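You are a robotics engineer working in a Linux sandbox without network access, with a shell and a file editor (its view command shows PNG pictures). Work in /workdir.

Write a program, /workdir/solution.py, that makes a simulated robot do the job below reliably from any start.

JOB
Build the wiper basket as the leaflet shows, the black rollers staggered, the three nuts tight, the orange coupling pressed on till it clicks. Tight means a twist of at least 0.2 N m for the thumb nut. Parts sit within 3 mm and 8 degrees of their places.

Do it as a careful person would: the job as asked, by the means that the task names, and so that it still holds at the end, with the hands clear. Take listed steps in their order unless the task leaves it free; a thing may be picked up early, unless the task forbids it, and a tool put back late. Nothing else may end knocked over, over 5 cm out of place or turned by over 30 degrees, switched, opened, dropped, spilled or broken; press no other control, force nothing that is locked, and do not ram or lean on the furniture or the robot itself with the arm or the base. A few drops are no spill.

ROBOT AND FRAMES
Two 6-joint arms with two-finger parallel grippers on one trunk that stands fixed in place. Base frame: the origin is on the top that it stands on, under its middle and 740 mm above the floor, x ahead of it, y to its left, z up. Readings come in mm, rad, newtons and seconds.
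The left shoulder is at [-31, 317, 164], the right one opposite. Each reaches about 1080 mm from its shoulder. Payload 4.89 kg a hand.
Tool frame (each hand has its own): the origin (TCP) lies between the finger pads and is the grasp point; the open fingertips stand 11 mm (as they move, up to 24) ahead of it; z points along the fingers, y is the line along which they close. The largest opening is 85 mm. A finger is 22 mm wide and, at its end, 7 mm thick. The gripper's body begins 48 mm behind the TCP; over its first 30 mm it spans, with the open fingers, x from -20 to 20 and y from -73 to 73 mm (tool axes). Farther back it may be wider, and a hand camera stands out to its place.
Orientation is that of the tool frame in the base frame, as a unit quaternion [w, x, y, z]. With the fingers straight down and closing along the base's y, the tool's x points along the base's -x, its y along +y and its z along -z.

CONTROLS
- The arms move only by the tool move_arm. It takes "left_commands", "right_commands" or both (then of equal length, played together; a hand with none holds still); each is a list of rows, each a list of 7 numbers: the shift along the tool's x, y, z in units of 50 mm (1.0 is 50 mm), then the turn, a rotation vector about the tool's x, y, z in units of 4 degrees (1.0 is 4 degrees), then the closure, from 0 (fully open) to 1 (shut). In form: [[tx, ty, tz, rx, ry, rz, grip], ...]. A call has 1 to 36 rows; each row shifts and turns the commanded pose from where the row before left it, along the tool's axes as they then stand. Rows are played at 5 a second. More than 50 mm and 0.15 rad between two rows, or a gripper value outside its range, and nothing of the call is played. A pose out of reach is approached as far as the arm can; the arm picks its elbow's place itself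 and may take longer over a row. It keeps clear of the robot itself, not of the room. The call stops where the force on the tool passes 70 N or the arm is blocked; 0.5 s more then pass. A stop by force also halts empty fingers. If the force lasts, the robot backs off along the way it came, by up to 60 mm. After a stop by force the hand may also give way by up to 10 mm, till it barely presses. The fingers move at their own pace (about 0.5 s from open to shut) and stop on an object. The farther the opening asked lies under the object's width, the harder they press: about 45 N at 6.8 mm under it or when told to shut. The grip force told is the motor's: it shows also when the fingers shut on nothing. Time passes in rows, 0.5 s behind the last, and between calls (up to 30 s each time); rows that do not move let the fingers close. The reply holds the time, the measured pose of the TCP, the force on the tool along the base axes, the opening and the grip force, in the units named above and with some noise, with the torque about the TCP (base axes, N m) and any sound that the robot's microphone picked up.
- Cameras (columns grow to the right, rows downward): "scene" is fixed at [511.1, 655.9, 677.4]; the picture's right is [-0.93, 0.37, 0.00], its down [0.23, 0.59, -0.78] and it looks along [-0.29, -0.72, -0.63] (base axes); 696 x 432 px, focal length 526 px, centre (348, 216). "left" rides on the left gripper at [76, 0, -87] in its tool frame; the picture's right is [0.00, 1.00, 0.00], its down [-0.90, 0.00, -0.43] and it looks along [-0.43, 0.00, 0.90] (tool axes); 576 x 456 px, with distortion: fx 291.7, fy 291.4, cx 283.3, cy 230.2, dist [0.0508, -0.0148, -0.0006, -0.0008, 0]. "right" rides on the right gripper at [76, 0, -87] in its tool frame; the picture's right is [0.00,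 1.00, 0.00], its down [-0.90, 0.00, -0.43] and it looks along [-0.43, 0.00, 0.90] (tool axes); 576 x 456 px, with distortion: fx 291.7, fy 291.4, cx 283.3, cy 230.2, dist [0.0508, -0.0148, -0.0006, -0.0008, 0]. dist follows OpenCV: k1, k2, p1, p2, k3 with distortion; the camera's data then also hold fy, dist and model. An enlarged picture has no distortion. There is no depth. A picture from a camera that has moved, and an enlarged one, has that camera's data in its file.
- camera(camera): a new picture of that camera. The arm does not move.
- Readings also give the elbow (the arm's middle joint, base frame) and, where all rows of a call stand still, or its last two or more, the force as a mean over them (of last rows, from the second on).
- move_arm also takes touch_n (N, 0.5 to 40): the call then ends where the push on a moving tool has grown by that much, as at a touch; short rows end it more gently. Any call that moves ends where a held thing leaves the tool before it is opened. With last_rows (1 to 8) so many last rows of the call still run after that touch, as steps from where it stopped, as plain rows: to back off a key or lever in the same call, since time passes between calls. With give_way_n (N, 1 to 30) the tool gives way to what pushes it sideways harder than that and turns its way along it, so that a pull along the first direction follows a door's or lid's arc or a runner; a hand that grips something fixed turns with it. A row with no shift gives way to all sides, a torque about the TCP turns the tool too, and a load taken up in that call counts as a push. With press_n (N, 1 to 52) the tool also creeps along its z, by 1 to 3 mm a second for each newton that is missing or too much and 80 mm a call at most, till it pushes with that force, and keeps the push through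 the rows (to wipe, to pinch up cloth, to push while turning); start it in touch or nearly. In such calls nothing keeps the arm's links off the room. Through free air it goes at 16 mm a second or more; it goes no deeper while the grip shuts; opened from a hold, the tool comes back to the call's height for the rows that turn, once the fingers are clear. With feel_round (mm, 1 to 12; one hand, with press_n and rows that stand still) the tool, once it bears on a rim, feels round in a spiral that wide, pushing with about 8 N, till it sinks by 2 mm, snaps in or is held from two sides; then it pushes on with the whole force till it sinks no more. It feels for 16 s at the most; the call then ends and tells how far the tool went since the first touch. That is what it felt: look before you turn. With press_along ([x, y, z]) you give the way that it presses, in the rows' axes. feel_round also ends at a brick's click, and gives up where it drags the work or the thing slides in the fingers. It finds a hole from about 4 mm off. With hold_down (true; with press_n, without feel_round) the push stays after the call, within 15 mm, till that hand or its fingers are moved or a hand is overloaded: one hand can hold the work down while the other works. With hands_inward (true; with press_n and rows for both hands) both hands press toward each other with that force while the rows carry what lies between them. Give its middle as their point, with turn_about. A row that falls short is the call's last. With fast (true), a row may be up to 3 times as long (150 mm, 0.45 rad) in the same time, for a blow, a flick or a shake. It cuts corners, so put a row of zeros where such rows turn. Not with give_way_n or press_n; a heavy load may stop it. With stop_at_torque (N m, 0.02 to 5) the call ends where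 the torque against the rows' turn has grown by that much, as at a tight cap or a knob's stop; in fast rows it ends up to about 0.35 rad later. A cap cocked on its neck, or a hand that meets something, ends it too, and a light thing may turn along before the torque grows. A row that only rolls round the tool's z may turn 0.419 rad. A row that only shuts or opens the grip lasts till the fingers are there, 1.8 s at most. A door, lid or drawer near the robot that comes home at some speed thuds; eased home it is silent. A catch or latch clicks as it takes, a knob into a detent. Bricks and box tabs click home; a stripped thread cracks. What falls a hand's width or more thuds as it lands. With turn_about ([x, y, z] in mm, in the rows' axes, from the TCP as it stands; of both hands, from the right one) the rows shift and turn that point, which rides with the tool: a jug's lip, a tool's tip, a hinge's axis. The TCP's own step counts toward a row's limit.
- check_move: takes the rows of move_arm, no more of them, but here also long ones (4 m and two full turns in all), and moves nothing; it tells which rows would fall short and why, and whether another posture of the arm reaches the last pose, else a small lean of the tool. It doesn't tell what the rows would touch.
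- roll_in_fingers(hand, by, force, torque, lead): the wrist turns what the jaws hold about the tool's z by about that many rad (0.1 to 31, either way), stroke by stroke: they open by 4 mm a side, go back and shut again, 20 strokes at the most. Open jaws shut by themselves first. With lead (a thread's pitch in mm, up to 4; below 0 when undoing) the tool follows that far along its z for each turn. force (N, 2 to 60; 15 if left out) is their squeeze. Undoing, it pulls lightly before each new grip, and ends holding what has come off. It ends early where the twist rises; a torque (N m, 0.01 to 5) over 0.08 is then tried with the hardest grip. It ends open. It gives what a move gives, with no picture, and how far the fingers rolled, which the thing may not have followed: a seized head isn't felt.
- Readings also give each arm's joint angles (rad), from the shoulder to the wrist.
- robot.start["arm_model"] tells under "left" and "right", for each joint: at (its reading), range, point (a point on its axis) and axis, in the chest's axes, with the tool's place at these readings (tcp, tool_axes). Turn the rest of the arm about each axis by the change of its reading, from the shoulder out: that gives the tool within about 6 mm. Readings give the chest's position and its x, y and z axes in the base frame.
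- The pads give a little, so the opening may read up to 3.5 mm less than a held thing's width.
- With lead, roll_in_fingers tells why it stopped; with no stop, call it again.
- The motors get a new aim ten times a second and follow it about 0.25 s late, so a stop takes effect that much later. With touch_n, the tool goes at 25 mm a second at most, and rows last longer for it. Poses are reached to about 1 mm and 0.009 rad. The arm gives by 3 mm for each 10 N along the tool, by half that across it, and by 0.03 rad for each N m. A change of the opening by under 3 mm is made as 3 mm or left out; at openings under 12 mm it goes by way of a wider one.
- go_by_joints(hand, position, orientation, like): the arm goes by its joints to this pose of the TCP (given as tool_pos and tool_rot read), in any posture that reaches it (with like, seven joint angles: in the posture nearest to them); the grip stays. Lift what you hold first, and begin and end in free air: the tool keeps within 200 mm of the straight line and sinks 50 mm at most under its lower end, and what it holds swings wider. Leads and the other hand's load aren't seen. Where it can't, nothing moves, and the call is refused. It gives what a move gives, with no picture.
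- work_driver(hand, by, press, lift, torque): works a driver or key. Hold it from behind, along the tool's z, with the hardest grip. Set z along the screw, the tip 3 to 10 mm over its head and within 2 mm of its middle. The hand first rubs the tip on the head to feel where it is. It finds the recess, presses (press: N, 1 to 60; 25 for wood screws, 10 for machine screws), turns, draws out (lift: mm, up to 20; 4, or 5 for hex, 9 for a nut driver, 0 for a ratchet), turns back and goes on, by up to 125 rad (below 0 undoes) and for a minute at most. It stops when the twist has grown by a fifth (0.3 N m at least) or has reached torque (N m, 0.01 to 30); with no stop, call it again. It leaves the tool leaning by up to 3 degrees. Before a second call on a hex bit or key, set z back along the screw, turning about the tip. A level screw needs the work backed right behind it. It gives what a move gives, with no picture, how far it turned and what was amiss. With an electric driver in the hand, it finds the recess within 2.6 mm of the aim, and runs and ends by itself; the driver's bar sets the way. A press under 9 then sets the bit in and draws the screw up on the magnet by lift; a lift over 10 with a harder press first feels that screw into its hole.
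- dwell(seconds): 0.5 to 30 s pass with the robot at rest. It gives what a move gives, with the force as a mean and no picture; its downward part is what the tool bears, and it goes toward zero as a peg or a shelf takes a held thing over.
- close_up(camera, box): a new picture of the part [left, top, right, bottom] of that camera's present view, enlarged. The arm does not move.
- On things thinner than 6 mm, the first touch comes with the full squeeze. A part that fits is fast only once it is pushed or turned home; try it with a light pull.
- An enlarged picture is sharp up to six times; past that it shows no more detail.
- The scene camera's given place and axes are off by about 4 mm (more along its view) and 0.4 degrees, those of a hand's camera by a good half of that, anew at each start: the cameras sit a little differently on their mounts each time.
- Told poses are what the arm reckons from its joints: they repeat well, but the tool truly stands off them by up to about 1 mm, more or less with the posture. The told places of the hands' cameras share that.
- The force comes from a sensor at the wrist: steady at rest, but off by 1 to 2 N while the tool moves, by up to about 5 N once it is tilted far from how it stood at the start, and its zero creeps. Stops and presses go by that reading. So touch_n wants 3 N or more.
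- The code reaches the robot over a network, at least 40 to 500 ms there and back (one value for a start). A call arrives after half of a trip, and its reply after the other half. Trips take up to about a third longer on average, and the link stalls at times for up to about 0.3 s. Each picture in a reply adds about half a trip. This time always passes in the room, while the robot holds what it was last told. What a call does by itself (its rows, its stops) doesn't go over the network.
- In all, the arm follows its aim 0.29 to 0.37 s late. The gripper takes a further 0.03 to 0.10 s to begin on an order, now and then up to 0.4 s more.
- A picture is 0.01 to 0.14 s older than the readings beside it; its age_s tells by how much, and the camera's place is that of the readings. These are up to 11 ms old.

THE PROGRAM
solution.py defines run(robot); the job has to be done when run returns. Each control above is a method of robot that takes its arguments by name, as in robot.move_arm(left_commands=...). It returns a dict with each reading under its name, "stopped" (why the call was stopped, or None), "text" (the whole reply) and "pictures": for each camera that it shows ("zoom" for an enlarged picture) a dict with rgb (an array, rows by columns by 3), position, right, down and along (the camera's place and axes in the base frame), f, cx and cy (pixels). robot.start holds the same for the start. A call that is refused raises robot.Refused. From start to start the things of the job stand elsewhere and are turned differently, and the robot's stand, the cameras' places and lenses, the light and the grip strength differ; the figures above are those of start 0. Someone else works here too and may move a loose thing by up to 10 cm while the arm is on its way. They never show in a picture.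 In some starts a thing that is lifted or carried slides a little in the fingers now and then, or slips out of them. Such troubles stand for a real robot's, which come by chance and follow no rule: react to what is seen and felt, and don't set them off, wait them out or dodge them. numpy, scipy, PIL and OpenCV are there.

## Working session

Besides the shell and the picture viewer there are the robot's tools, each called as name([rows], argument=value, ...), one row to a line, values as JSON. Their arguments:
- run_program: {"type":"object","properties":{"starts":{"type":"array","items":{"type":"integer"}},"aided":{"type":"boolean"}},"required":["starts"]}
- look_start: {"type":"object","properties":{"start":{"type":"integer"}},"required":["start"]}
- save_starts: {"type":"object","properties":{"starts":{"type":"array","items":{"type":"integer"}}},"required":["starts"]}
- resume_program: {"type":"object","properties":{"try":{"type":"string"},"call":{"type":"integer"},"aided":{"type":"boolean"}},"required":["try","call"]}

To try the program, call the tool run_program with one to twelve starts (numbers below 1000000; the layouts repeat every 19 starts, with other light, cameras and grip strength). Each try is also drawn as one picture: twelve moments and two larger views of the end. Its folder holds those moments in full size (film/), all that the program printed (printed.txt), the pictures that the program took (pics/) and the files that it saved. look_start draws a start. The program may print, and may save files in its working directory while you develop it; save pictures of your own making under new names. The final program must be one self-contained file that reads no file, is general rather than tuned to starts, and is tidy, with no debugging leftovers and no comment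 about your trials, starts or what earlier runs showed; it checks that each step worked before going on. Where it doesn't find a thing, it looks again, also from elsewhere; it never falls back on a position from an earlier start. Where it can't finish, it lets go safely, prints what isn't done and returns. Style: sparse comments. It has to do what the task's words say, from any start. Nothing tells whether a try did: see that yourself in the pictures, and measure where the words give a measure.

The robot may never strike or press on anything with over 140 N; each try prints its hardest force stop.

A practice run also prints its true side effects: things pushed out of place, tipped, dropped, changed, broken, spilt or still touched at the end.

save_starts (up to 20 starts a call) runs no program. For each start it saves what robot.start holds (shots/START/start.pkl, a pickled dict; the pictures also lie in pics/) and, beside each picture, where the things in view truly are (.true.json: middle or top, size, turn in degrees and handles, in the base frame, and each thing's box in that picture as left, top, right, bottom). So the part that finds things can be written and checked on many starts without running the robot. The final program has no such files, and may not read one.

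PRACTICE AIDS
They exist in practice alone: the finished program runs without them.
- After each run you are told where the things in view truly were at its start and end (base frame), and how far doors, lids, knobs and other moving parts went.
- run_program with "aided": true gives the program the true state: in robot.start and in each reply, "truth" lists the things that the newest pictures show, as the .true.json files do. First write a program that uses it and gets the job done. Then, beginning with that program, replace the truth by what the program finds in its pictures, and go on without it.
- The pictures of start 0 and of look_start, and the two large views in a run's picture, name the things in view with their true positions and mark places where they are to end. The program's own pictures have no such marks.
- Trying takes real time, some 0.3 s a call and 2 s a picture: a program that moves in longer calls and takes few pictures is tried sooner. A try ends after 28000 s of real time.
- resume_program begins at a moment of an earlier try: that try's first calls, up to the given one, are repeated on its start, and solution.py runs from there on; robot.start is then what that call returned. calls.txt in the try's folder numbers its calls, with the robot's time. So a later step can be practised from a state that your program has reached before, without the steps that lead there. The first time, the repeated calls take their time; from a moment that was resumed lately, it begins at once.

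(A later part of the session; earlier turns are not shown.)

```bash
cd /workdir; sed -n 361,710p src/6_job.py
```

```text
        yaw, tilt = ways[i] + [0 if thing.plumb() else wrap(seen.azimuth() - thing.azimuth()), 0]
        thing.origin, thing.axes = seen.origin, seen.axes
        grasp, hover, slack = (way[0] for way in self.grips(hand, thing, [yaw], [tilt]))
        if not as_thought or slack < -2:
            self.missed.pop()
            return
        grasp, hover = hand.near(grasp), hand.near(hover)
        with hand.dip([hover], width + CLEAR):
            hand.line_up(hover + 0.3 * (grasp - hover))
            hand.approach(grasp)
            hand.grip(width)
            self.room.things.remove(thing)
            self.missed.pop()
            hand.held = thing.within(hand.position, hand.axes)
            hand.held.origin[1] = 0

    def set_aside(self, hand, suits):
        """Puts the held part, as near to upright as it goes, on a free spot where a better grip can be had."""
        room, kind, lean = self.room, hand.held.kind, least_lean(hand.held)
        spots = grid(140, 331, -240, 241, 20.0).reshape(-1, 3)
        posts = MAST_POSTS + [post for thing in room.things + [self.basket] for post in thing.posts()]
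        free = gap_to_posts(np.c_[spots + 2 * UP, np.full(len(spots), RADIUS[kind])][:, None], posts)
        cost = (norm(spots - self.basket.origin - [60, 0, 0]) + 0.3 * norm(spots - hand.position)
                + 6 * np.maximum(65 - free, 0))

        def putting(spot, lift, yaws):
            return carrying(hand.held, spot + (rest_height(kind, lean) + lift) * UP, yaws, lean)

        for spot in spots[[i for i in np.argsort(cost) if free[i] > 30]][:60]:
            paths = np.array([putting(spot, lift, YAWS) for lift in (60, 30, 1)])
            slack = room.slack(hand, paths, hand.gap + CLEAR).min(0)
            if lean:
                for tilt in (-44 * DEG, 48 * DEG):
                    regrips = np.array([[*spot[:2], 30, yaw, tilt] for yaw in YAWS])
                    slack = np.minimum(slack, room.slack(hand, [regrips, backed_off(regrips, 70)], 42).min(0))
            if slack.max() > 3 and (lean or any(len(self.best_grips(h, Thing(kind, spot), suits)) for h in self.hands)):
                break
        else:
            raise Trouble(f'there is no free spot for the {kind}')
        room.other(hand).park()
        yaw = YAWS[hand.travel_to_best(paths[0], slack)]
        note('aside', spot, yaw / DEG, lean / DEG, hand.pose[4] / DEG)
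        self.find_held(hand)
        above, low, down = (hand.near(putting(spot, lift, yaw)) for lift in (60, 10, -6))
        with hand.dip([above], GRIP[kind][0] + CLEAR):
            hand.approach(low)
            hand.follow([down], pace=1, touch_n=3)
            thing, hand.held = hand.carried(), None
            note(' down', thing.origin - spot, hand.force)
            x, y, _ = thing.axes[:, 2 if abs(lean) == PI / 2 else 0]
            room.things.append(resting(kind, thing.middle(), abs(lean), np.arctan2(y, x)))

    def fetch(self, kind, place, options):
        """Takes a part and brings it to one of the poses that options offers; gives the hand that holds it."""
        def suits(hand, held):
            return hand is not barred and not least_lean(held) and options(hand, held)[1].max() > 1

        barred = self.holder() if self.tries in (3, 5) else None
        for _ in range(14):
            hand = self.holder()
            if hand is None:
                self.pick(*self.choose(kind, suits))
                continue
            poses, slack, cost = options(hand, hand.held)
            if slack.max() > 0 and hand is not barred and not least_lean(hand.held):
                self.underway = kind, place
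                self.room.other(hand).park()
                i = hand.travel_to_best(poses, slack, cost)
                note('ready', hand.pose[3:] / DEG, slack[i])
                if self.find_held(hand):
                    self.find_basket(hand)
                    if options(hand, hand.held)[1][i] > -1:
                        return hand
                    continue
            self.set_aside(hand, suits)
        raise Trouble(f'the {kind} cannot be brought to its place')

    def holding(self, hand, place, yaws=None):
        """Tool poses that hold the part at a place of the basket; after repeated jams, a little beside it."""
        beside = 0.9 * heading(2.4 * self.jams) * (self.jams > 1)
        place = self.basket.placed(hand.held.kind, place + beside).origin
        return carrying(hand.held, place, hand.aimed()[3] if yaws is None else yaws)

    def on_rod(self, held, rod, height, yaws):
        return carrying(held, self.basket.placed(held.kind, rod_place(rod, height)).origin, yaws)

    # ------------------------------------------------------------ rollers

    def roller_depths(self, hand, held, rod, seat, yaws):
        """For each yaw, how far down the rod the hand can take the roller, and the slack above the rod."""
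        heights = np.linspace(STUD_TOP + 18, seat + 1, 20)
        paths = np.array([self.on_rod(held, rod, z, yaws) for z in heights])
        slack = np.minimum.accumulate(np.minimum(*(self.room.slack(hand, paths, gap) for gap in (26, 38))))
        return heights[np.maximum((slack > 1).sum(0) - 1, 0)], slack[0]

    def fit_roller(self, kind, rod):
        seat = RING_TOP + sum(HEIGHT[k] for k, place in self.basket.fitted if norm(place - rod_place(rod, place[2])) < 1)

        def options(hand, held):
            lows, slack = self.roller_depths(hand, held, rod, seat, YAWS)
            return self.on_rod(held, rod, STUD_TOP + 18, YAWS), np.where(lows < seat + 66, slack, -9), lows

        hand = self.fetch(kind, rod_place(rod, seat), options)
        low = self.roller_depths(hand, hand.held, rod, seat, [hand.aimed()[3]])[0][0]
        top, entry, down = (self.holding(hand, rod_place(rod, z)) for z in (STUD_TOP + 18, STUD_TOP + 5, low))
        with hand.dip([top], 38):
            hand.line_up(entry)
            note(' entry', hand.pose[:3] - entry[:3], hand.force, 'fall', low - seat)
            hand.follow([down], pace=5, touch_n=12)
            note(' down', hand.pose[:3] - down[:3], hand.force)
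            if hand.pose[2] > down[2] + 12:
                raise Stuck('it does not go down the rod')
            hand.held = None
        self.confirm(hand)

    # ------------------------------------------------------------ plate

    def plate_yaws(self, held):
        """The three yaws at which the held plate's holes match the rods."""
        hole = tool_axes(carrying(held, np.zeros(3), 0.0)) @ held.axes[:, 0]
        return self.basket.spin() - np.arctan2(hole[1], hole[0]) + TRIAD

    def fit_plate(self):
        basket, room = self.basket, self.room

        def options(hand, held):
            yaws = self.plate_yaws(held)
            looks, above, down = (carrying(held, basket.at(z), yaws) for z in (STUD_TOP + 25, STUD_TOP + 25, SHOULDER))
            looks[:, :3] -= 75 * heading(yaws)
            slack = room.slack(hand, [looks, above], 22, held.spheres()).min(0)
            return looks, np.minimum(slack, room.slack(hand, down, 22 + CLEAR)), 0

        hand = self.fetch('plate', SHOULDER * UP, options)
        yaw = hand.pose[3] + wrap(self.plate_yaws(hand.held)[0] - hand.pose[3], 2 * PI / 3)
        top, entry, down = (self.holding(hand, z * UP, yaw) for z in (STUD_TOP + 25, STUD_TOP + 4, SHOULDER - 3))
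        hand.go([top])
        with hand.dip([top], 22 + CLEAR):
            hand.line_up(entry)
            note(' entry', hand.pose[:3] - entry[:3], hand.force)
            hand.follow([down], pace=1.6, touch_n=7)
            note(' down', hand.pose[:3] - down[:3], hand.force, hand.torque)
            if hand.pose[2] > down[2] + 5.5:
                raise Stuck('it does not go over the studs')
            hand.held = None
        self.confirm(hand)

    # ------------------------------------------------------------ nuts

    def sweeps(self, hand, rod):
        """The two sets of poses through which the hand can turn this rod's nut past the hub, and their slack."""
        place = self.basket.placed('nut', rod_place(rod, NUT_SEAT + NUT_GRIP)).origin
        yaws = self.basket.spin() + TRIAD[rod] + np.linspace(SWING, -SWING, 5)
        sweeps = np.array([poses_at(place, yaws), poses_at(place, yaws + PI)])
        slack = self.room.slack(hand, [sweeps, backed_off(sweeps, 40)], NUT_OPEN, skip=self.basket).min((0, 2))
        steady = [np.abs(np.diff(Posture(hand.side, sweep).roll)).max() < 1 for sweep in sweeps]
        return sweeps, np.where(steady, slack, -9)

    def nearest_sweep(self, hand, rod):
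        return min(self.sweeps(hand, rod)[0], key=lambda sweep: abs(wrap(sweep[0, 3] - hand.pose[3])))

    def pressed_turn(self, hand, sweep):
        """Turns the nut under a light push, so that it takes the thread."""
        start, end = sweep[[0, -1], 3]
        hand.twist([(start, 1, 0)] * 3 + [(end, 7 * DEG, 0)] + [(end, 1, 0)] * 2, press_n=5)

    def fit_nut(self, rod):
        def options(hand, held):
            sweeps, slack = self.sweeps(hand, rod)
            poses = self.on_rod(held, rod, STUD_TOP + 22, sweeps[:, 0, 3])
            return poses, np.where(np.abs(poses[:, 4]) < 4 * DEG, slack, -9), 0

        hand = self.fetch('nut', rod_place(rod, NUT_START), options)
        sweep = self.nearest_sweep(hand, rod)
        top, entry, down = (self.holding(hand, rod_place(rod, STUD_TOP + z)) for z in (22, 3, -8))
        with hand.dip([top], NUT_OPEN):
            hand.line_up(entry)
            note(' entry', hand.pose[:3] - entry[:3], hand.force, hand.held.origin)
            hand.follow([down], pace=1, touch_n=4)
            note(' touch', hand.pose[:3] - down[:3], hand.force, hand.torque)
            if hand.pose[2] > down[2] + 5.8:
                raise Stuck('it does not sink onto the stud')
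            self.pressed_turn(hand, sweep)
            note(' turned', hand.position - down[:3], hand.force)
            hand.held = None
        self.confirm(hand)

    def braces(self, hand, rod, sweep):
        """Ways to hold the frame, clear of the other hand's sweep: the poses, their slack and the opening.

        The hand grips another rod's rollers from the side or, where that has more room, presses on the ring.
        """
        basket = self.basket

        def poses_toward(places, azimuths, asides, tilts):
            return np.array([[*basket.placed('frame', place).origin, basket.spin() + azimuth + aside * DEG, tilt * DEG]
                             for place, azimuth in zip(places, azimuths) for aside in asides for tilt in tilts])

        others = [other for other in range(3) if other != rod] * 2
        grips = backed_off(poses_toward(map(rod_place, others, (60, 60, 100, 100)), TRIAD[others],
                                        range(-64, 65, 8), (42, 54, 66, 78)), 8)
        pins = poses_toward(41 * heading(TRIAD + PI / 3) + (RING_TOP + 12) * UP, TRIAD + PI / 3,
                            range(-45, 46, 9), (35, 45, 55))
        pins[:, :3] -= tool_axes(pins) @ [11, 0, tip_reach(0)]
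        beside = [*sweep, *backed_off(sweep[::2], 40)]
        ways = [(poses, self.room.slack(hand, np.linspace(poses, backed_off(poses, 55), 3), gap, beside=beside).min(0), gap)
                for poses, gap in ((grips, 26 + CLEAR), (pins, 0))]
        return max(ways, key=lambda way: way[1].max())

    def plan_turning(self, rod):
        """The hand that turns the nut and its sweep, such that they leave room for the other hand."""
        plans = [(min(slack, self.braces(self.room.other(hand), rod, sweep)[1].max(), 4), -hand.pose[2], hand, sweep)
                 for hand in self.hands for sweep, slack in zip(*self.sweeps(hand, rod)) if slack > 0]
        note('plans', *[plan[0] for plan in plans])
        plans = sorted((plan for plan in plans if plan[0] > 0), key=lambda plan: plan[:2], reverse=True)
        if not plans:
            raise Trouble('there is no room for both hands at the basket')
        return plans[self.tries // 2 % len(plans)][2:]

    def screw_down(self, rod):
        """One hand holds the frame, which would else turn along, while the other screws the nut tight."""
        hand, sweep = self.plan_turning(rod)
        helper = self.room.other(hand)
        helper.park()
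        hand.shape(NUT_OPEN)
        hand.travel(backed_off(sweep[0], 40))
        self.find_basket(hand)
        poses, slack, opening = self.braces(helper, rod, sweep)
        helper.shape(opening)
        i = helper.travel_to_best(backed_off(poses, 55), slack, 20 * poses[:, 4])
        note('pin', helper.name, poses[i, :3], poses[i, 3:] / DEG, slack[i], opening)
        with helper.dip([poses[i], backed_off(poses[i], 55)], opening):
            helper.line_up(backed_off(poses[i], 40))
            helper.approach(poses[i])
            if opening:
                helper.grip(26)
            else:
                helper.hold_down(20)
            self.find_basket(hand)
            sweep = self.nearest_sweep(hand, rod)
            with hand.dip([backed_off(sweep[0], 40)], NUT_OPEN):
                hand.line_up(backed_off(sweep[0], 25))
                hand.approach(sweep[0])
                self.run_down(hand, sweep)
                self.tighten(hand, sweep)
        helper.park()
        self.confirm_seat(hand, rod_place(rod, NUT_SEAT))

    def run_down(self, hand, sweep):
        """Turns the nut stroke by stroke, at first three to a call, till the twist rises."""
        start, end = sweep[[0, -1], 3]
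        regrip = [(start, 0.4, NUT_OPEN), (start, 1, NUT_OPEN), (start, 1, 0)]
        if self.tries:
            self.pressed_turn(hand, sweep)
            hand.set_gap(NUT_OPEN)
            hand.line_up(sweep[-1])
        for more in ([] if self.tries else [2] * 7) + [0] * 40:
            stroke = [(end, 0.4 if more else 0.2, 0), (end, 1, 0), (end, 1, NUT_OPEN)]
            hand.twist(regrip)
            stopped = hand.twist(stroke + (regrip + stroke) * more, stop_at_torque=0.15)
            note('  run', hand.position - sweep[0, :3], hand.force, hand.torque[2] * 100, hand.gap, (hand.pose[3] - start) / DEG, hand.reply[self.room.other(hand).name + '_contact_force'][2])
            if stopped:
                return hand.set_gap(NUT_OPEN)
        raise Stuck('the nut does not come down')

    def tighten(self, hand, sweep):
        """Turns on in small steps, with the twist read at rest."""
        start, end = sweep[[0, -1], 3]
        for _ in range(5):
            hand.twist([(start, 0.4, NUT_OPEN), (start, 1, NUT_OPEN)])
            zero, twists = hand.torque[2], []
            hand.twist([(start, 1, 0)] * 2)
            for yaw in np.linspace(start, end, 22)[1:]:
                hand.twist([(yaw, 2 * DEG, 0)] + [(yaw, 1, 0)] * 2)
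                twists.append(hand.torque[2] - zero)
                if twists[-1] > TIGHT:
                    break
            note(' twists', np.array(twists) * 100, hand.force, hand.gap)
            hand.set_gap(NUT_OPEN)
            if max(twists) > TIGHT - 0.03:
                return
        raise Stuck('the nut does not get tight')

    # ------------------------------------------------------------ coupling

    def fit_coupling(self):
        def options(hand, held):
            above, down = (carrying(held, self.basket.at(z), YAWS) for z in (STUB_TOP + 20, HUB_TOP))
            return above, self.room.slack(hand, [above, down], 25 + CLEAR).min(0), 0

        hand = self.fetch('coupling', COUPLING_REST * UP, options)
        top, entry, down = (self.holding(hand, z * UP) for z in (STUB_TOP + 20, STUB_TOP + 4, HUB_TOP))
        with hand.dip([top], 25 + CLEAR):
            hand.line_up(entry)
            note(' entry', hand.pose[:3] - entry[:3], hand.force)
            hand.follow([down], pace=1, touch_n=5)
            note(' down', hand.pose[:3] - down[:3], hand.force)
            if hand.pose[2] > down[2] + 9.5:
                raise Stuck('it does not sink onto the stub')
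            hand.held = None
        self.confirm(hand)

    def press_coupling(self):
        """Pushes on the coupling's top with shut fingers, harder step by step, till it clicks."""
        def pushing(yaws):
            return poses_at(self.basket.at(HUB_TOP + HEIGHT['coupling'] + tip_reach(0)), yaws)

        def slack(hand):
            return self.room.slack(hand, [poses, backed_off(poses, 30)], 0, skip=self.basket).min(0)

        poses = pushing(YAWS)
        hand = max(self.hands, key=lambda hand: (slack(hand).max() > SPARE, -norm(hand.position - poses[0, :3])))
        self.room.other(hand).park()
        hand.travel_to_best(backed_off(poses, 30), slack(hand))
        self.find_basket(hand)
        hand.set_gap(0)
        home, clicked = pushing([hand.aimed()[3]])[0], False
        with hand.dip([backed_off(home, 30)], 0):
            hand.line_up(backed_off(home, 14))
            zero = hand.force[2]
            hand.follow([backed_off(home, -3)], pace=1, touch_n=4)
            note(' touch', hand.position - home[:3], hand.force)
            push = hand.aimed()
            while not clicked and hand.force[2] - zero < 40 and push[2] > home[2] - 20:
                push = backed_off(push, -2)
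                hand.note(self.robot.move_arm(**{hand.name + '_commands': [hand.row((0, 0, z)) for z in (1, 1, 0, 0)]}))
                clicked = 'heard' in hand.reply
                note(' push', hand.position - home[:3], hand.force)
            hand.rebase()
            if hand.pose[2] > home[2] + 1:
                raise Stuck('it does not click home')
        hand.set_gap(FULL_GAP)
        self.confirm_seat(hand, HUB_TOP * UP)


def run(robot):
    job = Job(robot)
    job.work()
    job.finish()
    if job.todo:
        print('Not done: ' + '; '.join(name for name, *_ in job.todo) + '.')
    else:
        print('The wiper basket is built.')
```

```bash
cd /workdir; cat src/3_parts.py; cat dev.py exp.py off.py build.sh
```

```text
# ---------------------------------------------------------------- the parts

ROD_CIRCLE = 36.0
RING_TOP = 14.0
SHOULDER = 131.0
STUD_TOP = 146.0
PLATE_TOP = 5.0


def roller_outline(length):
    return [(5.5, 2.5), (8, 0), (12, 0), (13, 1), (13, length - 1), (12, length), (8, length), (5.5, length - 2.5)]


# Outlines (radius, height) of the turned parts, anticlockwise round the material.
OUTLINE = {
    'long roller': roller_outline(45),
    'short roller': roller_outline(25),
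    'nut': [(3.5, 0), (6.5, 0), (6.5, 5), (13, 5), (13, 16), (3.5, 16)],
    'coupling': [(0, 0), (12.5, 0), (12.5, 23), (11.5, 24), (0, 24)],
    'hex': [(0, 24), (7, 24), (7, 31), (0, 31)],
    'plate': [(0, 0), (48.5, 0), (48.5, PLATE_TOP), (11, PLATE_TOP), (11, 27), (10, 28), (6, 28), (6, 38.5), (4.5, 40), (0, 40)],
    'frame': [(23.7, 0), (48.5, 0), (48.5, RING_TOP), (23.7, RING_TOP)],
    'hole': [(3.5, PLATE_TOP)],
    'rod': [(0, RING_TOP), (5, RING_TOP), (5, SHOULDER), (2.92, SHOULDER), (2.92, 144.4), (2, STUD_TOP), (0, STUD_TOP)],
}
HEIGHT = {kind: max(z for _, z in outline) for kind, outline in OUTLINE.items()}
HEIGHT.update(frame=STUD_TOP, coupling=HEIGHT['hex'])
RADIUS = {kind: max(r for r, _ in outline) for kind, outline in OUTLINE.items()}
COLOUR = {'long roller': 'pale', 'short roller': 'dark', 'nut': 'brass', 'coupling': 'orange', 'plate': 'pale',
          'frame': 'pale'}
KIT = {'frame': 1, 'plate': 1, 'long roller': 6, 'short roller': 3, 'nut': 3, 'coupling': 1}
# The leans of its axis, in degrees, at which a part may come to rest after a fall.
RESTS = {'long roller': (0, 90), 'short roller': (0, 90), 'nut': (0, 38, 90, 180), 'coupling': (0, 90, 180),
         'plate': (0, 7, 14, 21, 28)}
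TRIAD = np.arange(3) * 2 * PI / 3


class Thing:
    """A part and its pose: origin is the middle of its underside, the z of axes runs up through it."""

    def __init__(self, kind, origin, axes=None):
        self.kind = kind
        self.origin = np.array(origin, float)
        self.axes = np.eye(3) if axes is None else axes

    def at(self, height):
        return self.origin + height * self.axes[:, 2]

    def middle(self):
        return self.at(HEIGHT[self.kind] / 2)

    def upright(self):
        return self.axes[2, 2] > 0.997

    def plumb(self):
        return abs(self.axes[2, 2]) > 0.997

    def azimuth(self):
        """The direction in which it leans or, if it does not, that of its own x."""
        x, y, _ = self.axes[:, 0 if self.plumb() else 2]
        return np.arctan2(y, x)

    def flip(self):
        self.origin, self.axes = self.at(HEIGHT[self.kind]), self.axes * [1, -1, -1]

    def moved(self, position, axes):
        """The same thing, taken out of the frame (position, axes)."""
        return Thing(self.kind, position + axes @ self.origin, axes @ self.axes)

    def within(self, position, axes):
        """The same thing, told in the frame (position, axes)."""
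        return self.moved(-axes.T @ position, axes.T)

    def posts(self):
        x, y, z = self.origin
        if self.kind == 'plate' and self.axes[2, 2] > 0.99:
            return [(x, y, RADIUS['plate'], z, z + PLATE_TOP), (x, y, 11, z, z + 28), (x, y, 6, z, z + 40)]
        if self.axes[2, 2] > 0.99:
            return [(x, y, RADIUS[self.kind], z, z + HEIGHT[self.kind])]
        return [(x, y, r, z - r, z + r) for x, y, z, r in self.spheres()]

    def spheres(self):
        r, h = RADIUS[self.kind], HEIGHT[self.kind]
        if self.kind != 'plate':
            return chain(self.at(min(r - 3, h / 2)), self.at(max(h - r + 3, h / 2)), r + 0.5, 3)
        rim = heading(np.arange(20) * PI / 10)
        local = np.concatenate([44 * rim, 24 * rim[::2]]) + 2 * UP
        return np.c_[self.origin + local @ self.axes.T, np.full(len(local), 6.0)]

    def bounds(self, margin=0.0):
        """Points round its lower and its upper rim."""
        rim = (RADIUS[self.kind] + margin) * heading(np.arange(12) * PI / 6) @ self.axes.T
        return np.concatenate([self.origin + rim, self.at(HEIGHT[self.kind]) + rim])

    def solids(self):
        """The turned pieces that it consists of, each with its place in the thing's own frame."""
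        if self.kind == 'coupling':
            return [('coupling', np.zeros(3)), ('hex', np.zeros(3))]
        extra = {'frame': 'rod', 'plate': 'hole'}.get(self.kind)
        return [(self.kind, np.zeros(3))] + [(extra, ROD_CIRCLE * way) for way in heading(TRIAD) if extra]


def rest_height(kind, lean):
    return max(r * abs(np.sin(lean)) - z * np.cos(lean) for r, z in OUTLINE[kind] + [(0, HEIGHT[kind])])


def resting(kind, spot, lean=0.0, azimuth=0.0):
    """A part on the bench with its middle over the spot."""
    thing = Thing(kind, rest_height(kind, lean) * UP, turn(azimuth * UP) @ turn([0, lean, 0]))
    thing.origin[:2] += (spot - thing.middle())[:2]
    return thing


class Basket(Thing):
    """The frame with the parts that are on it. Its x points to the front rod; the rods count anticlockwise."""

    def __init__(self, origin, axes=None, fitted=()):
        super().__init__('frame', origin, axes)
        self.fitted = list(fitted)

    def plus(self, *parts):
        return Basket(self.origin, self.axes, self.fitted + list(parts))

    def spin(self):
        return np.arctan2(self.axes[1, 0], self.axes[0, 0])

    def level(self):
        self.origin, self.axes = self.at(100) * [1, 1, 0], turn(self.spin() * UP)

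    def placed(self, kind, place):
        return Thing(kind, place).moved(self.origin, self.axes)

    def solids(self):
        return super().solids() + [(piece, place + offset) for kind, place in self.fitted
                                   for piece, offset in Thing(kind, place).solids()]

    def feet(self):
        return self.origin + ROD_CIRCLE * heading(TRIAD) @ self.axes.T

    def spheres(self):
        return np.concatenate([*chain(self.feet() + RING_TOP * UP, self.feet() + STUD_TOP * UP, 5, 14)]
                              + [self.placed(*part).spheres() for part in self.fitted])

    def posts(self):
        posts = [(*self.origin[:2], RADIUS['frame'], 0, RING_TOP)]
        for x, y, _ in self.feet():
            posts += [(x, y, 5, 0, SHOULDER), (x, y, 3, 0, STUD_TOP)]
        return posts + [post for kind, place in self.fitted for post in self.placed(kind, place).posts()]


import pickle, os, glob, traceback
from PIL import Image
exec(open('/workdir/ov.py').read())
CLOCK=[0.0]; COUNT=[0]; CALLS=[0]; MOVES=[0]
def fmt(a):
    if isinstance(a,np.ndarray): return '['+' '.join(f'{x:.1f}' for x in a.ravel())+']'
    if isinstance(a,(float,np.floating)): return f'{a:.2f}'
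    return str(a)
def note(*a,pic=None):
    tag=''
    if pic:
        COUNT[0]+=1; tag=f' #{COUNT[0]}'
        Image.fromarray(overlay(pic[1],pic[0])).save(f'ov_{COUNT[0]:03d}.jpg',quality=90)
        v=dict(pic[0].__dict__); v['cache']={}; v['rgb']=np.uint8(v['rgb']); v['load']=v['load'] and (v['load'].kind,v['load'].origin,v['load'].axes)
        pickle.dump((v,pic[1].kind,pic[1].origin,pic[1].axes,getattr(pic[1],'fitted',None)),open(f'ov_{COUNT[0]:03d}.pkl','wb'))
    open('log.txt','a').write(f'{CLOCK[0]:.0f} '+' '.join(map(fmt,a))+tag+'\n')
class Proxy:
    def __init__(s,r): s.r=r; s.start=r.start; s.Refused=r.Refused
    def __getattr__(s,n):
        def f(**k):
            x=getattr(s.r,n)(**k); CLOCK[0]=x.get('clock',CLOCK[0]); CALLS[0]+=1
            if 'clock' in x: MOVES[0]=CALLS[0]
            new={k:v for k,v in x.items() if k not in s.start and k not in('stopped','text','pictures','truth') and 'mean force' not in k and 'joints allow' not in k}
            odd=[l for l in x['text'].split('\n') if not l.startswith(('left','right','clock','chest','stopped in','head pan'))] if n=='move_arm' else []
            st=str(x.get('stopped')); known='changed by as much' in st or 'torque' in st
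            if known: note('   ! touch' if 'changed by as much' in st else '   ! torque')
            elif x.get('stopped'): note('   !',n,st[:250])
            if odd: note('   !',odd)
            return x
        return f
CK=[0]
def checkpoint(job):
    class P(pickle.Pickler):
        def persistent_id(s,o):
            if isinstance(o,Proxy): return 'robot'
            if isinstance(o,type) and globals().get(o.__name__) is o and o.__name__ in('Job','Hand','Room','Thing','Basket','View'): return o.__name__
            if callable(o) and getattr(o,'__qualname__','').startswith('Job.'): return o.__qualname__
    P(open(f'ck_{CK[0]:02d}.pkl','wb')).dump(job); note(f'=== ck {CK[0]} call {CALLS[0]}/{MOVES[0]}', 'LOCATE' if job.lost else job.todo[0][0]); CK[0]+=1
def restore(path,robot):
    class U(pickle.Unpickler):
        def persistent_load(s,p): return robot if p=='robot' else eval(p)
    return U(open(path,'rb')).load()
_run,_Job=run,Job
def patch(job): pass
def run(robot):
    robot=Proxy(robot)
    try:
        if robot.start.get('clock',1)>0:
            job=restore('/workdir/'+open('/workdir/resume.txt').read().strip(),robot); patch(job)
            job.work(); job.finish(); print('left',len(job.todo))
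        else: _run(robot)
    except Exception:
        note('FAILED',traceback.format_exc()[-900:]); print(traceback.format_exc()[-200:])
    note('END')

START=int(os.getcwd().split('start')[-1]) if 'start' in os.getcwd() else 0
DROPS=(39,41,43,45,47,48)
_ck=checkpoint
def checkpoint(job):
    _ck(job)
    if CLOCK[0]>(1500 if START in DROPS else 2100): job.tries=99; raise RuntimeError('time')
_ga=Proxy.__getattr__
SEEN=set()
def ga(s,n):
    f=_ga(s,n)
    def g(**k):
        x=f(**k)
        for t in x.get('truth') or []:
            key=(t['name'],tuple(np.round(np.array(t['centre'])/4)))
            if t.get('tilt',0)>3 and t['centre'][2]<40 and key not in SEEN: SEEN.add(key); note('TRUTH',t['name'],t['centre'],t['yaw'],t['tilt'])
        return x
    return g
Proxy.__getattr__=ga
if START in DROPS:
    import builtins
    print=lambda *a:None
    RNG=np.random.default_rng(START); DROP=[True]
    _ttb=Hand.travel_to_best
    def ttb(self,poses,slack,cost=0):
        if not(DROP[0] and self.held and poses[0,2]>150): return _ttb(self,poses,slack,cost)
        DROP[0]=False
        i=np.argmin(self.effort(poses,slack)+cost+1e4*(slack<=0)); way=[self.aimed()]+self.route(poses[i])
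        P=np.concatenate([line(a,b,20)[1:] for a,b in zip(way,way[1:])])
        far=[k for k in range(len(P)-1) if norm((P[k]-np.r_[self.room.basket.origin,0,0])[:2])>(125 if self.held.kind=='plate' else 85)] or [0]
        k=min(int(RNG.choice(far)),30); rows=self.rows(P[:k+2]); 
        for r in rows[-2:]: r[6]=1-(self.gap+9)/85
        note('DROP',self.held.kind,P[k][:3],P[k][4]/DEG); self.held=None; self.call('move_arm',**{self.name+'_commands':rows}); self.set_gap(0)
        raise Trouble('dropped')
    Hand.travel_to_best=ttb
    _sd=Job.step_done
    def sd(s): _sd(s); DROP[0]=True
    Job.step_done=sd
    def drill(self,kind):
        def options(hand,held):
            P=carrying(held,self.basket.at(200),YAWS); s=self.room.slack(hand,P,load=held.spheres())
            return P,np.where((np.abs(P[:,4])<4*DEG)|(kind!='nut'),s,-9),0
        hand=self.fetch(kind,SHOULDER*UP,options); self.underway=None
        self.set_aside(hand,rights_to(PI)); self.step_done()
    Job.drill=drill; drill.__qualname__='Job.drill'
    _init=Job.__init__
    def init(s,r):
        _init(s,r); T=s.todo; D=lambda k:('drill '+k,Job.drill,k)
        s.todo=[T[0],D('nut'),T[1],D('coupling'),T[2],D('nut'),D('plate'),T[3],D('nut'),T[4],D('coupling')]
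    Job.__init__=init
    def ha(self,view,reach=12,_h=Job.has_arrived):
        if self.todo[0][0].startswith('drill'): self.underway=None; return False
        return _h(self,view,reach)
    Job.has_arrived=ha
import sys,time,os
src=open('/workdir/solution.py').read(); exec(src)
def note(*a,pic=None): print(*map(fmt,a))
def ck(path): return restore(path,None)
WHY='t-foot t-trunk w-trunk t-fore floor mastposts pole shoulder fixed loose basket other'.split()
#!/bin/bash
cd /workdir; cat src/[0-9]*.py "$@" > solution.py; python3 -m py_compile solution.py
```

```bash
cd /workdir; cat src/4_vision.py src/5_fit.py
```

```text
# ---------------------------------------------------------------- pictures

def ramp(value, low, high):
    return np.clip((value - low) / (high - low), 0, 1)


def sample(image, pixels):
    """Bilinear values of an image at an array of pixels; zero outside it."""
    flat = np.clip(pixels, -9, 9999).reshape(-1, 2).astype(np.float32)
    width = 4096 if len(flat) > 4096 else max(len(flat), 1)
    padded = np.zeros((-(-max(len(flat), 1) // width) * width, 2), np.float32)
    padded[:len(flat)] = flat
    values = cv2.remap(image, padded.reshape(-1, width, 2), None, cv2.INTER_LINEAR)
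    return values.reshape((-1,) + image.shape[2:])[:len(flat)].reshape(pixels.shape[:-1] + image.shape[2:])


class View:
    """A picture with its camera. mount corrects the camera's told place: a shift and a turn in its own axes."""

    def __init__(self, picture, mount=(0, 0, 0, 0, 0, 0), blockers=None):
        self.rgb = np.asarray(picture['rgb'], np.float32)
        self.told = (np.array(picture['position'], float),
                     Rotation.from_matrix(np.array([picture[k] for k in ('right', 'down', 'along')]).T).as_matrix())
        self.focal = np.array([picture['f'], picture.get('fy', picture['f'])])
        self.centre = np.array([picture['cx'], picture['cy']])
        self.dist = picture.get('dist')
        self.blockers = blockers
        self.fingers = self.load = None
        self.cache = {}
        self.remount(mount)

    def remount(self, mount):
        position, axes = self.told
        self.position, self.axes = position + axes @ mount[:3], axes @ turn(mount[3:])

    def depth(self, points):
        return (points - self.position) @ self.axes[:, 2]

    def project(self, points):
        local = (points - self.position) @ self.axes
        flat = np.clip(local[..., :2] / np.maximum(local[..., 2:], 1), -1.6, 1.6)
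        if self.dist is not None:
            k1, k2, p1, p2, k3 = self.dist
            x, y = flat[..., 0], flat[..., 1]
            q = x * x + y * y
            gain = 1 + q * (k1 + q * (k2 + q * k3))
            flat = np.stack([x * gain + 2 * p1 * x * y + p2 * (q + 2 * x * x),
                             y * gain + 2 * p2 * x * y + p1 * (q + 2 * y * y)], -1)
        return flat * self.focal + self.centre

    def clear(self):
        """One where the robot does not stand in the way."""
        if 'clear' not in self.cache:
            mask = np.ones(self.rgb.shape[:2], np.float32)
            for *centre, radius in self.blockers if self.blockers is not None else []:
                sight = centre - self.position
                if self.depth(np.array(centre)) > radius + 3:
                    a = unit(np.cross(sight, [0.3, 0.5, 0.8]))
                    rim = heading(np.arange(16) * PI / 8) @ [a, np.cross(unit(sight), a), a]
                    outline = self.project(centre + (radius + 2) * rim)
                    cv2.fillConvexPoly(mask, cv2.convexHull(outline.astype(np.int32)), 0)
            self.cache['clear'] = mask
        return self.cache['clear']

    def free_sight(self, points):
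        """Which points lie in the picture, with neither the fingers nor what they hold in the way."""
        pixels = self.project(points)
        free = np.all((pixels > 4) & (pixels < np.array(self.rgb.shape[1::-1]) - 5), -1)
        if self.fingers is not None:
            position, axes, gap = self.fingers
            eye, local = (self.position - position) @ axes, (points - position) @ axes
            rays = local[:, None] + np.linspace(0.01, 0.9, 60)[:, None] * (eye - local)[:, None]
            x, y, z = np.abs(rays[..., 0]), np.abs(rays[..., 1]) - gap / 2, rays[..., 2] - tip_reach(gap)
            finger = (x < 12) & (y > -0.5) & (y < 15) & (z < 1)
            linkage = (x < 20.5) & (y > -3) & (y < 45) & (z < -35)
            free &= ~(finger | linkage).any(1)
        if self.load is not None:
            free &= ~hidden_by(self.load, points, self.position)
        return free & (gap_to_posts(chain(points, self.position, 0, 30)[:, 1:], MAST_POSTS) > 0)

    def colours(self):
        """How well each pixel fits the bench and the parts' colours, judged against the bench's blue."""
        if 'colours' not in self.cache:
            red, green, blue = np.moveaxis(np.log(cv2.GaussianBlur(self.rgb, (0, 0), 0.7) + 6), -1, 0)
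            cool, light = blue - red, (red + green + blue) / 3
            spots = grid(80, 340, -350, 350, 4.0).reshape(-1, 3)
            pixels = self.project(spots)
            pixels = pixels[(sample(self.clear(), pixels) > 0.99) & (self.depth(spots) > 1)]
            tint = np.quantile(sample(cool, pixels), 0.6) if len(pixels) > 50 else np.quantile(cool, 0.8)
            bluish = (np.abs(cool - tint) < 0.07) & (self.clear() > 0)
            hue = ramp(cool - tint, -0.24, -0.14)
            weight = np.float32((hue > 0.9) & (light > np.median(light[bluish]) - 0.7))
            shade = light - ((cv2.blur(weight * light, (61, 61)) + 0.01 * np.median(light[bluish]))
                             / (cv2.blur(weight, (61, 61)) + 0.01))
            orange = ramp(red - green - np.median((red - green)[bluish]), 0.47, 0.67)
            brass = ramp(green - blue + np.median((blue - green)[bluish]), 0.24, 0.34) * (1 - orange)
            dark = ramp(-shade, 0.35, 0.65)
            other = np.maximum(1 - hue, ramp(shade, 0.4, 0.6))
            pale = other * (1 - orange) * (1 - brass) * (1 - dark)
            self.cache['colours'] = {
                'bench': (1 - other) * (1 - ramp(-shade, 0.6, 0.9)), 'orange': orange, 'pale': pale,
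                'brass': np.maximum(brass, 0.5 * pale * ramp(red, 5.4, 5.5)),
                'dark': np.maximum(dark, other * ramp(-shade, -0.1, 0.2)) * (1 - orange) * (1 - brass)}
        return self.cache['colours']

    def shows(self, colour, points):
        """For each row of points, the mean fit of a colour and the share of them that is in view."""
        pixels = self.project(points)
        seen = sample(self.clear(), pixels) * (self.depth(points) > 1)
        fit = sample(np.float32(self.colours()[colour]), pixels)
        return (fit * seen).sum(-1) / np.maximum(seen.sum(-1), 1e-3), seen.mean(-1)


# ---------------------------------------------------------------- finding things

def grid(x0, x1, y0, y1, step, z=0.0):
    x, y = np.meshgrid(np.arange(x0, x1, step), np.arange(y0, y1, step), indexing='ij')
    return np.stack([x, y, np.full(x.shape, z)], -1)


def bench_map(views, points):
    """The share of the views that show bare bench at these points, and how many views see them."""
    fits, seen = np.moveaxis([view.shows('bench', points[..., None, :]) for view in views], 1, 0)
    return (fits * seen).sum(0) / np.maximum(seen.sum(0), 1e-3), seen.sum(0)


def find_leaflet(views):
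    """The middle of the leaflet's lower edge, the direction into it and the x of the wall behind it."""
    xs = np.arange(-400.0, 700, 5)
    points = grid(-400, 700, -600, 600, 5.0)
    fit, seen = bench_map(views, points)
    bare = np.float32(fit * (seen > 0.5))
    ahead = bare[(xs > 440) & (xs < 600)].sum() > bare[(xs > -260) & (xs < -100)].sum()
    known = np.float32(np.minimum(seen, 1) * (2 * fit - 1))
    along, ends = np.linspace(-200, 200, 41), np.array([-235, -228, -221, 221, 228, 235.0])
    outer = np.r_[np.c_[np.full(41, -7.0), along], np.c_[np.full(6, 8.0), ends]]
    inner = np.r_[np.c_[np.full(41, 7.0), along], np.c_[np.full(41, 30.0), 0.9 * along]]
    feet = (grid(270, 480, -260, 260, 4.0) if ahead else grid(-190, 0, -260, 260, 4.0)).reshape(-1, 3)[:, :2]
    best = (-np.inf, None)
    for angle in np.arange(-22, 23, 2) * DEG + (0 if ahead else PI):
        spin = turn(angle * UP)[:2, :2]
        score = sum(sign * sample(known, ((feet[:, None] + marks @ spin.T - [-400, -600]) / 5)[..., ::-1]).mean(-1)
                    for sign, marks in ((1, outer), (-1, inner)))
        if score.max() > best[0]:
            best = (score.max(), np.r_[feet[score.argmax()], angle])
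    if best[0] < 0.7:
        return None
    front = xs[(bare > 0.6).sum(1) >= 20].max()
    return np.r_[best[1], 625 if ahead else np.clip(front - 690, -400, -280)]


def silhouette_score(views, kind, middles, axes, length):
    """How well the views show a cylinder of this kind's colour, with bench round it, at each of the places."""
    radius, total, weight = RADIUS[kind], 0, 0.25
    for view in views:
        sight = unit(middles - view.position)
        first = unit(np.cross(sight, [0.6, 0.8, 0.0]))
        ways = np.einsum('kj,jnc->nkc', heading(np.arange(16) * PI / 8)[:, :2], [first, np.cross(sight, first)])
        axis = axes[:, None]
        lengthwise = dot(ways, axis)[..., None]
        rim = (middles[:, None] + np.clip(20 * lengthwise, -1, 1) * axis * length / 2
               + radius * unit(ways - lengthwise * axis))
        margin = 7 if radius > 20 else 3.2
        bare, seen = view.shows('bench', rim - margin * ways)
        colour, _ = view.shows(COLOUR[kind], rim - (margin + 3) * ways)
        around, seen_around = view.shows('bench', rim + (margin + 1) * ways)
        score = (1 - bare) * ramp(colour, 0.1, 0.8) * ramp(around, 0.15, 0.95)
        if radius > 20:
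            hole, _ = view.shows('bench', middles[:, None] + 9 * ways)
            score = score * (ramp(hole, 0.1, 0.5) if kind == 'frame' else 1 - ramp(hole, 0.2, 0.6))
        trust = ramp(seen, 0.5, 0.9) * ramp(seen_around, 0.3, 0.7) * ramp(-sight[:, 2], 0.2, 0.8)
        trust = trust * np.minimum(1.5 * view.focal[0] / norm(middles - view.position), 1)
        total, weight = total + trust * score, weight + trust
    return total / weight


# Where the bulk of a standing part lies: the height of its middle, and its length.
BULK = {'long roller': (22.5, 45), 'short roller': (12.5, 25), 'nut': (10.5, 11), 'coupling': (12, 24),
        'plate': (3, 2), 'frame': (12, 4)}


def footprint(thing):
    """Points of the bench under its axis, without the part of it that lies within its radius of its ends."""
    spare = max(HEIGHT[thing.kind] / 2 - RADIUS[thing.kind], 0)
    return (thing.middle() + np.outer([-spare, 0, spare], thing.axes[:, 2]))[:, :2]


def find_things(views, wanted, taken, fallen=False):
    """Parts in the views, the likeliest first: at most wanted[kind] of a kind, none on a taken place."""
    hits = []
    for kind in (kind for kind, count in wanted.items() if count > 0):
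        height, length = BULK[kind]
        cells = grid(-130, 460, -500, 500, 2.0, height)
        size = int(RADIUS[kind] * 0.8) | 1
        hint = np.max([cv2.blur(np.float32(view.shows(COLOUR[kind], cells[..., None, :])[0]), (size, size))
                       for view in views], 0)
        cells = cells[hint > 0.4]
        stances = [(0, 0)] + [(PI / 2, i * PI / 6) for i in range(6) if fallen and RADIUS[kind] < 20]
        scores = np.array([silhouette_score(views, kind, cells + (RADIUS[kind] - height) * np.sin(lean) * UP,
                                            np.broadcast_to(resting(kind, UP, lean, azimuth).axes[:, 2], cells.shape),
                                            length) - 0.02 * lean for lean, azimuth in stances])
        while len(cells) and scores.max() > 0.38:
            stance, best = np.unravel_index(scores.argmax(), scores.shape)
            distance = norm(cells - cells[best])
            near = (distance < 8) & (scores[stance] > 0.85 * scores.max())
            hits.append((scores.max(), resting(kind, cells[near].mean(0), *stances[stance])))
            cells, scores = cells[distance > RADIUS[kind]], scores[:, distance > RADIUS[kind]]
    found = []
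    for score, thing in sorted(hits, key=lambda hit: -hit[0]):
        apart = all(norm(footprint(thing)[:, None] - footprint(other)).min() > RADIUS[thing.kind] + RADIUS[other.kind] - 4
                    for other in found + taken)
        if apart and sum(other.kind == thing.kind for other in found) < wanted[thing.kind]:
            thing.score = score
            found.append(thing)
    return found


# ---------------------------------------------------------------- measuring things by their edges

def cross_section(outline):
    """The material of a turned piece on a 0.1 mm raster (height by radius), a hair smaller than it is."""
    mask = np.zeros((1500, 520), np.uint8)
    cv2.fillPoly(mask, [np.int32(np.round(10 * np.array(outline))) + [0, 10]], 1)
    return cv2.erode(mask, np.ones((5, 5), np.uint8)) > 0


SECTION = {kind: cross_section(outline) for kind, outline in OUTLINE.items()}


def hidden_by(thing, points, eye):
    """Which of the points (base frame) the thing hides from the eye."""
    steps = np.r_[0.5, 1, 1.6, 2.4, np.arange(3.5, 170, 2.5)]
    rays = (points[:, None] + steps[:, None] * unit(eye - points)[:, None] - thing.origin) @ thing.axes
    hidden = np.zeros(len(points), bool)
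    for kind, place in thing.solids():
        local = rays - place
        row = np.clip(local[..., 2] * 10 + 10.5, 0, 1499).astype(int)
        column = np.clip(np.hypot(local[..., 0], local[..., 1]) * 10 + 0.5, 0, 519).astype(int)
        hidden |= SECTION[kind][row, column].any(1)
    return hidden


def visible_edges(thing, view, only=None):
    """Points on the edges that the view should show, and the edges' directions, in the thing's own frame."""
    eye = (view.position - thing.origin) @ thing.axes
    points, ways = [], []
    for kind, place in thing.solids():
        if kind == 'hex' or only is not None and not only(kind, place):
            continue
        outline = OUTLINE[kind]
        for (r, z), (r2, z2) in zip(outline, outline[1:] + outline[:1]):
            if r > 0:
                angles = np.linspace(0, 2 * PI, int(np.clip(7 * r, 28, 130)), endpoint=False)
                points.append(place + r * heading(angles) + z * UP)
                ways.append(heading(angles + PI / 2))
            sight = eye - place
            if r == r2 and 0 < r < norm(sight[:2]) and z2 > z + 2:
                heights = np.linspace(z + 0.7, z2 - 0.7, int(np.clip(z2 - z, 4, 30)))[:, None]
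                for sign in (-1, 1):
                    side = heading(np.arctan2(sight[1], sight[0]) + sign * np.arccos(r / norm(sight[:2])))
                    points.append(place + r * side + heights * UP)
                    ways.append(np.tile(UP, (len(heights), 1)))
    points, ways = np.concatenate(points), np.concatenate(ways)
    world = thing.origin + points @ thing.axes.T
    keep = (world[:, 2] > -1) & view.free_sight(world)
    keep[keep] = ~hidden_by(thing, world[keep], view.position)
    return points[keep], ways[keep]


def edge_pixels(thing, view, points, ways):
    pixels = view.project(thing.origin + points @ thing.axes.T)
    along = unit(view.project(thing.origin + (points + 0.1 * ways) @ thing.axes.T) - pixels)
    return pixels, along[:, ::-1] * [1, -1]


def edge_strength(view, pixels, normals, blur):
    """The colour step across each normal, in units of the picture's grain."""
    if blur not in view.cache:
        smooth = cv2.GaussianBlur(np.sqrt(view.rgb + 4), (0, 0), blur)
        slopes = [cv2.Sobel(smooth, cv2.CV_32F, *order, ksize=3) / 8 for order in ((1, 0), (0, 1))]
        grain = max(np.median(norm(slopes[0][::3, ::3])), 0.035 / blur)
        view.cache[blur] = [slope / grain for slope in slopes]
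    across, down = (sample(slope, pixels) for slope in view.cache[blur])
    return norm(across * normals[..., :1] + down * normals[..., 1:])


def scale_of(thing, view):
    """Pixels per mm at the thing."""
    return view.focal[0] / max(view.depth(thing.middle()), 30)


def search(thing, view, shifts, only=None):
    """Moves the thing by the shift at which its edges fit the view best; gives that fit."""
    points, ways = visible_edges(thing, view, only)
    if len(points) < 10:
        return 0.0
    step = len(points) // 300 + 1
    points, ways = points[::step], ways[::step]
    normals = edge_pixels(thing, view, points, ways)[1]
    pixels = view.project(thing.origin + shifts[:, None] + points @ thing.axes.T)
    blur = max(round(0.45 * scale_of(thing, view)), 1)
    strength = edge_strength(view, pixels, normals, blur)
    stray = edge_strength(view, pixels, normals[:, ::-1] * [1, -1], blur)
    score = (np.maximum(strength - 1.5 * stray, 0) / (strength + 8)).mean(1)
    thing.origin = thing.origin + shifts[score.argmax()]
    return score.max()


def match(thing, view, points, ways, reach):
    """For each edge point, the picture's edge within about reach pixels: pixels, normals and weights."""
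    pixels, normals = edge_pixels(thing, view, points, ways)
    offsets = np.arange(-int(2.5 * reach) - 2, int(2.5 * reach) + 3.0)
    ray = pixels[:, None] + offsets[:, None] * normals[:, None]
    along = normals[:, None, ::-1] * [1.5, -1.5]
    profile = np.mean([edge_strength(view, ray + k * along, normals[:, None], 1.2) for k in (-1, 0, 1)], 0)
    before, here, after = profile[:, :-2], profile[:, 1:-1], profile[:, 2:]
    peak = (here > before) & (here >= after)
    place = offsets[1:-1] + 0.5 * (after - before) / np.where(peak, 2 * here - before - after, 1) * peak
    weights = peak * ramp(here, 2.0, 5.0) * (0.5 + here / (2 * here + 30) * 2) * np.exp(-0.5 * (place / reach) ** 2)
    total = weights.sum(1)
    offset = (weights * place).sum(1) / np.maximum(total, 1e-9)
    return pixels + offset[:, None] * normals, normals, np.minimum(total, 1)


def share_shown(basket, view, kind, place):
    """How much of the upper edges of a part on the basket the view bears out."""
    points, ways = visible_edges(basket, view, lambda k, p: k == kind and norm(p - place) < 0.1)
    upper = points[:, 2] > place[2] + 4
    if upper.sum() < 10:
        return 0.0
    return float(match(basket, view, points[upper], ways[upper], 0.6 * scale_of(basket, view))[2].mean())


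def least_squares(residuals, spread, rounds=2):
    """Gauss-Newton from zero; spread tells how far each unknown is expected to stray."""
    spread = np.asarray(spread, float)
    x = np.zeros(len(spread))
    for _ in range(rounds):
        error = residuals(x * spread)
        slope = np.array([residuals((x + 1e-3 * e) * spread) - error for e in np.eye(len(x))]).T / 1e-3
        x -= np.linalg.solve(slope.T @ slope + np.eye(len(x)), slope.T @ error + x)
    return x * spread


def nudged(thing, change):
    """Origin and axes after a shift and a turn about the thing's middle, both in the base frame."""
    spin = turn(change[3:])
    return thing.middle() + change[:3] + spin @ (thing.origin - thing.middle()), spin @ thing.axes


def misfit(origin, axes, view, points, targets, normals, weights):
    return np.sqrt(weights) * dot(view.project(origin + points @ axes.T) - targets, normals)


SLIDE = np.array([[5, 0, 0, 0, 0, 0], [0, 5, 0, 0, 0, 0]], float)
SLIDE_AND_SPIN = np.vstack([SLIDE, [0, 0, 0, 0, 0, 0.1]])
PROPPED = np.diag([5, 5, 2, 0.05, 0.05, 0.1])
ALL_WAYS = np.diag([3, 3, 3, 0.01, 0.01, 0.05])


def refine(thing, view, freedoms, only=None, reach=1.2):
    """Fits the thing to the view's edges along the freedoms (rows of shift and turn); gives the share that fits."""
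    scale = scale_of(thing, view)
    for i, pixels in enumerate(np.geomspace(max(reach * scale, 1.3), 1.3, 10)):
        if i % 5 == 0:
            points, ways = visible_edges(thing, view, only)
            if len(points) < 10:
                return 0.0
        pairs = (points, *match(thing, view, points, ways, pixels))
        change = least_squares(lambda x: misfit(*nudged(thing, x @ freedoms), view, *pairs), np.ones(len(freedoms)), 1)
        thing.origin, thing.axes = nudged(thing, change @ freedoms)
    thing.pairs = pairs
    return float(pairs[-1].mean())


def best_spin(thing, view, only=None):
    """Turns a three-fold thing about its axis to where its edges fit best."""
    start, best = thing.axes, (-1, None)
    for angle in np.arange(-60, 60, 2.5) * DEG:
        thing.axes = start @ turn(angle * UP)
        best = max(best, (search(thing, view, np.zeros((1, 3)), only), angle))
    thing.axes = start @ turn(best[1] * UP)


def measure(thing, view, reach=12.0, spin=False):
    """Finds a thing that rests on the bench near its expected place; gives the share of its edges that fit."""
    shifts = grid(-reach, reach + 0.1, -reach, reach + 0.1, 1.0).reshape(-1, 3)
    if spin:
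        search(thing, view, shifts, lambda kind, place: kind == thing.kind)
        refine(thing, view, SLIDE, lambda kind, place: kind == thing.kind)
        best_spin(thing, view, lambda kind, place: kind != thing.kind)
    else:
        search(thing, view, shifts)
    round_thing = thing.plumb() and thing.kind not in ('frame', 'plate')
    freedoms = SLIDE if round_thing else SLIDE_AND_SPIN if thing.plumb() or not spin else PROPPED
    return refine(thing, view, freedoms, reach=2.0 if spin else 1.2)


def likeliest_rest(thing, view):
    """Tries all the ways in which a part may rest at about this place; gives the best fit and that part."""
    kind, rough = thing.kind, []
    shifts = grid(-12, 12.1, -12, 12.1, 1.2).reshape(-1, 3)
    for lean in RESTS[kind]:
        azimuths = np.arange(0, 180 if 'roller' in kind else 360, 30 if kind == 'plate' else 12) if lean % 180 else [0]
        trials = [resting(kind, thing.middle(), lean * DEG, azimuth * DEG) for azimuth in azimuths]
        scores = [search(trial, view, shifts, lambda piece, place: piece == kind) for trial in trials]
        rough += [trials[i] for i in np.argsort(scores)[-2:]]
    fits = [measure(trial, view, 2, kind == 'plate') - 0.03 * (not trial.upright()) for trial in rough]
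    note('  rests', *[f'{np.arccos(t.axes[2, 2].round(6)) / DEG:.0f}:{f:.2f}' for t, f in zip(rough, fits)])
    return max(fits), rough[np.argmax(fits)]


def measure_basket(basket, view, reach):
    """Finds the basket within reach of its last place, first as it was turned; tells whether it is there."""
    tried = []
    for spin in (False, True):
        trial = basket.plus()
        trial.level()
        if spin and reach > 20:
            shifts = grid(-reach, reach, -reach, reach, 1.5).reshape(-1, 3)
            search(trial, view, shifts[norm(shifts) < reach], lambda kind, place: kind in ('frame', 'plate'))
        measure(trial, view, 12 if spin else 6, spin)
        tried.append((refine(trial, view, ALL_WAYS), trial))
        if tried[-1][0] > 0.6:
            break
    fit, trial = max(tried, key=lambda entry: entry[0])
    note(' basket', fit, trial.at(140) - basket.at(140), (trial.spin() - basket.spin()) / DEG, trial.axes[:2, 2] / DEG, pic=(view, trial))
    if fit > 0.5:
        basket.origin, basket.axes = trial.origin, trial.axes
    return fit > 0.5
```

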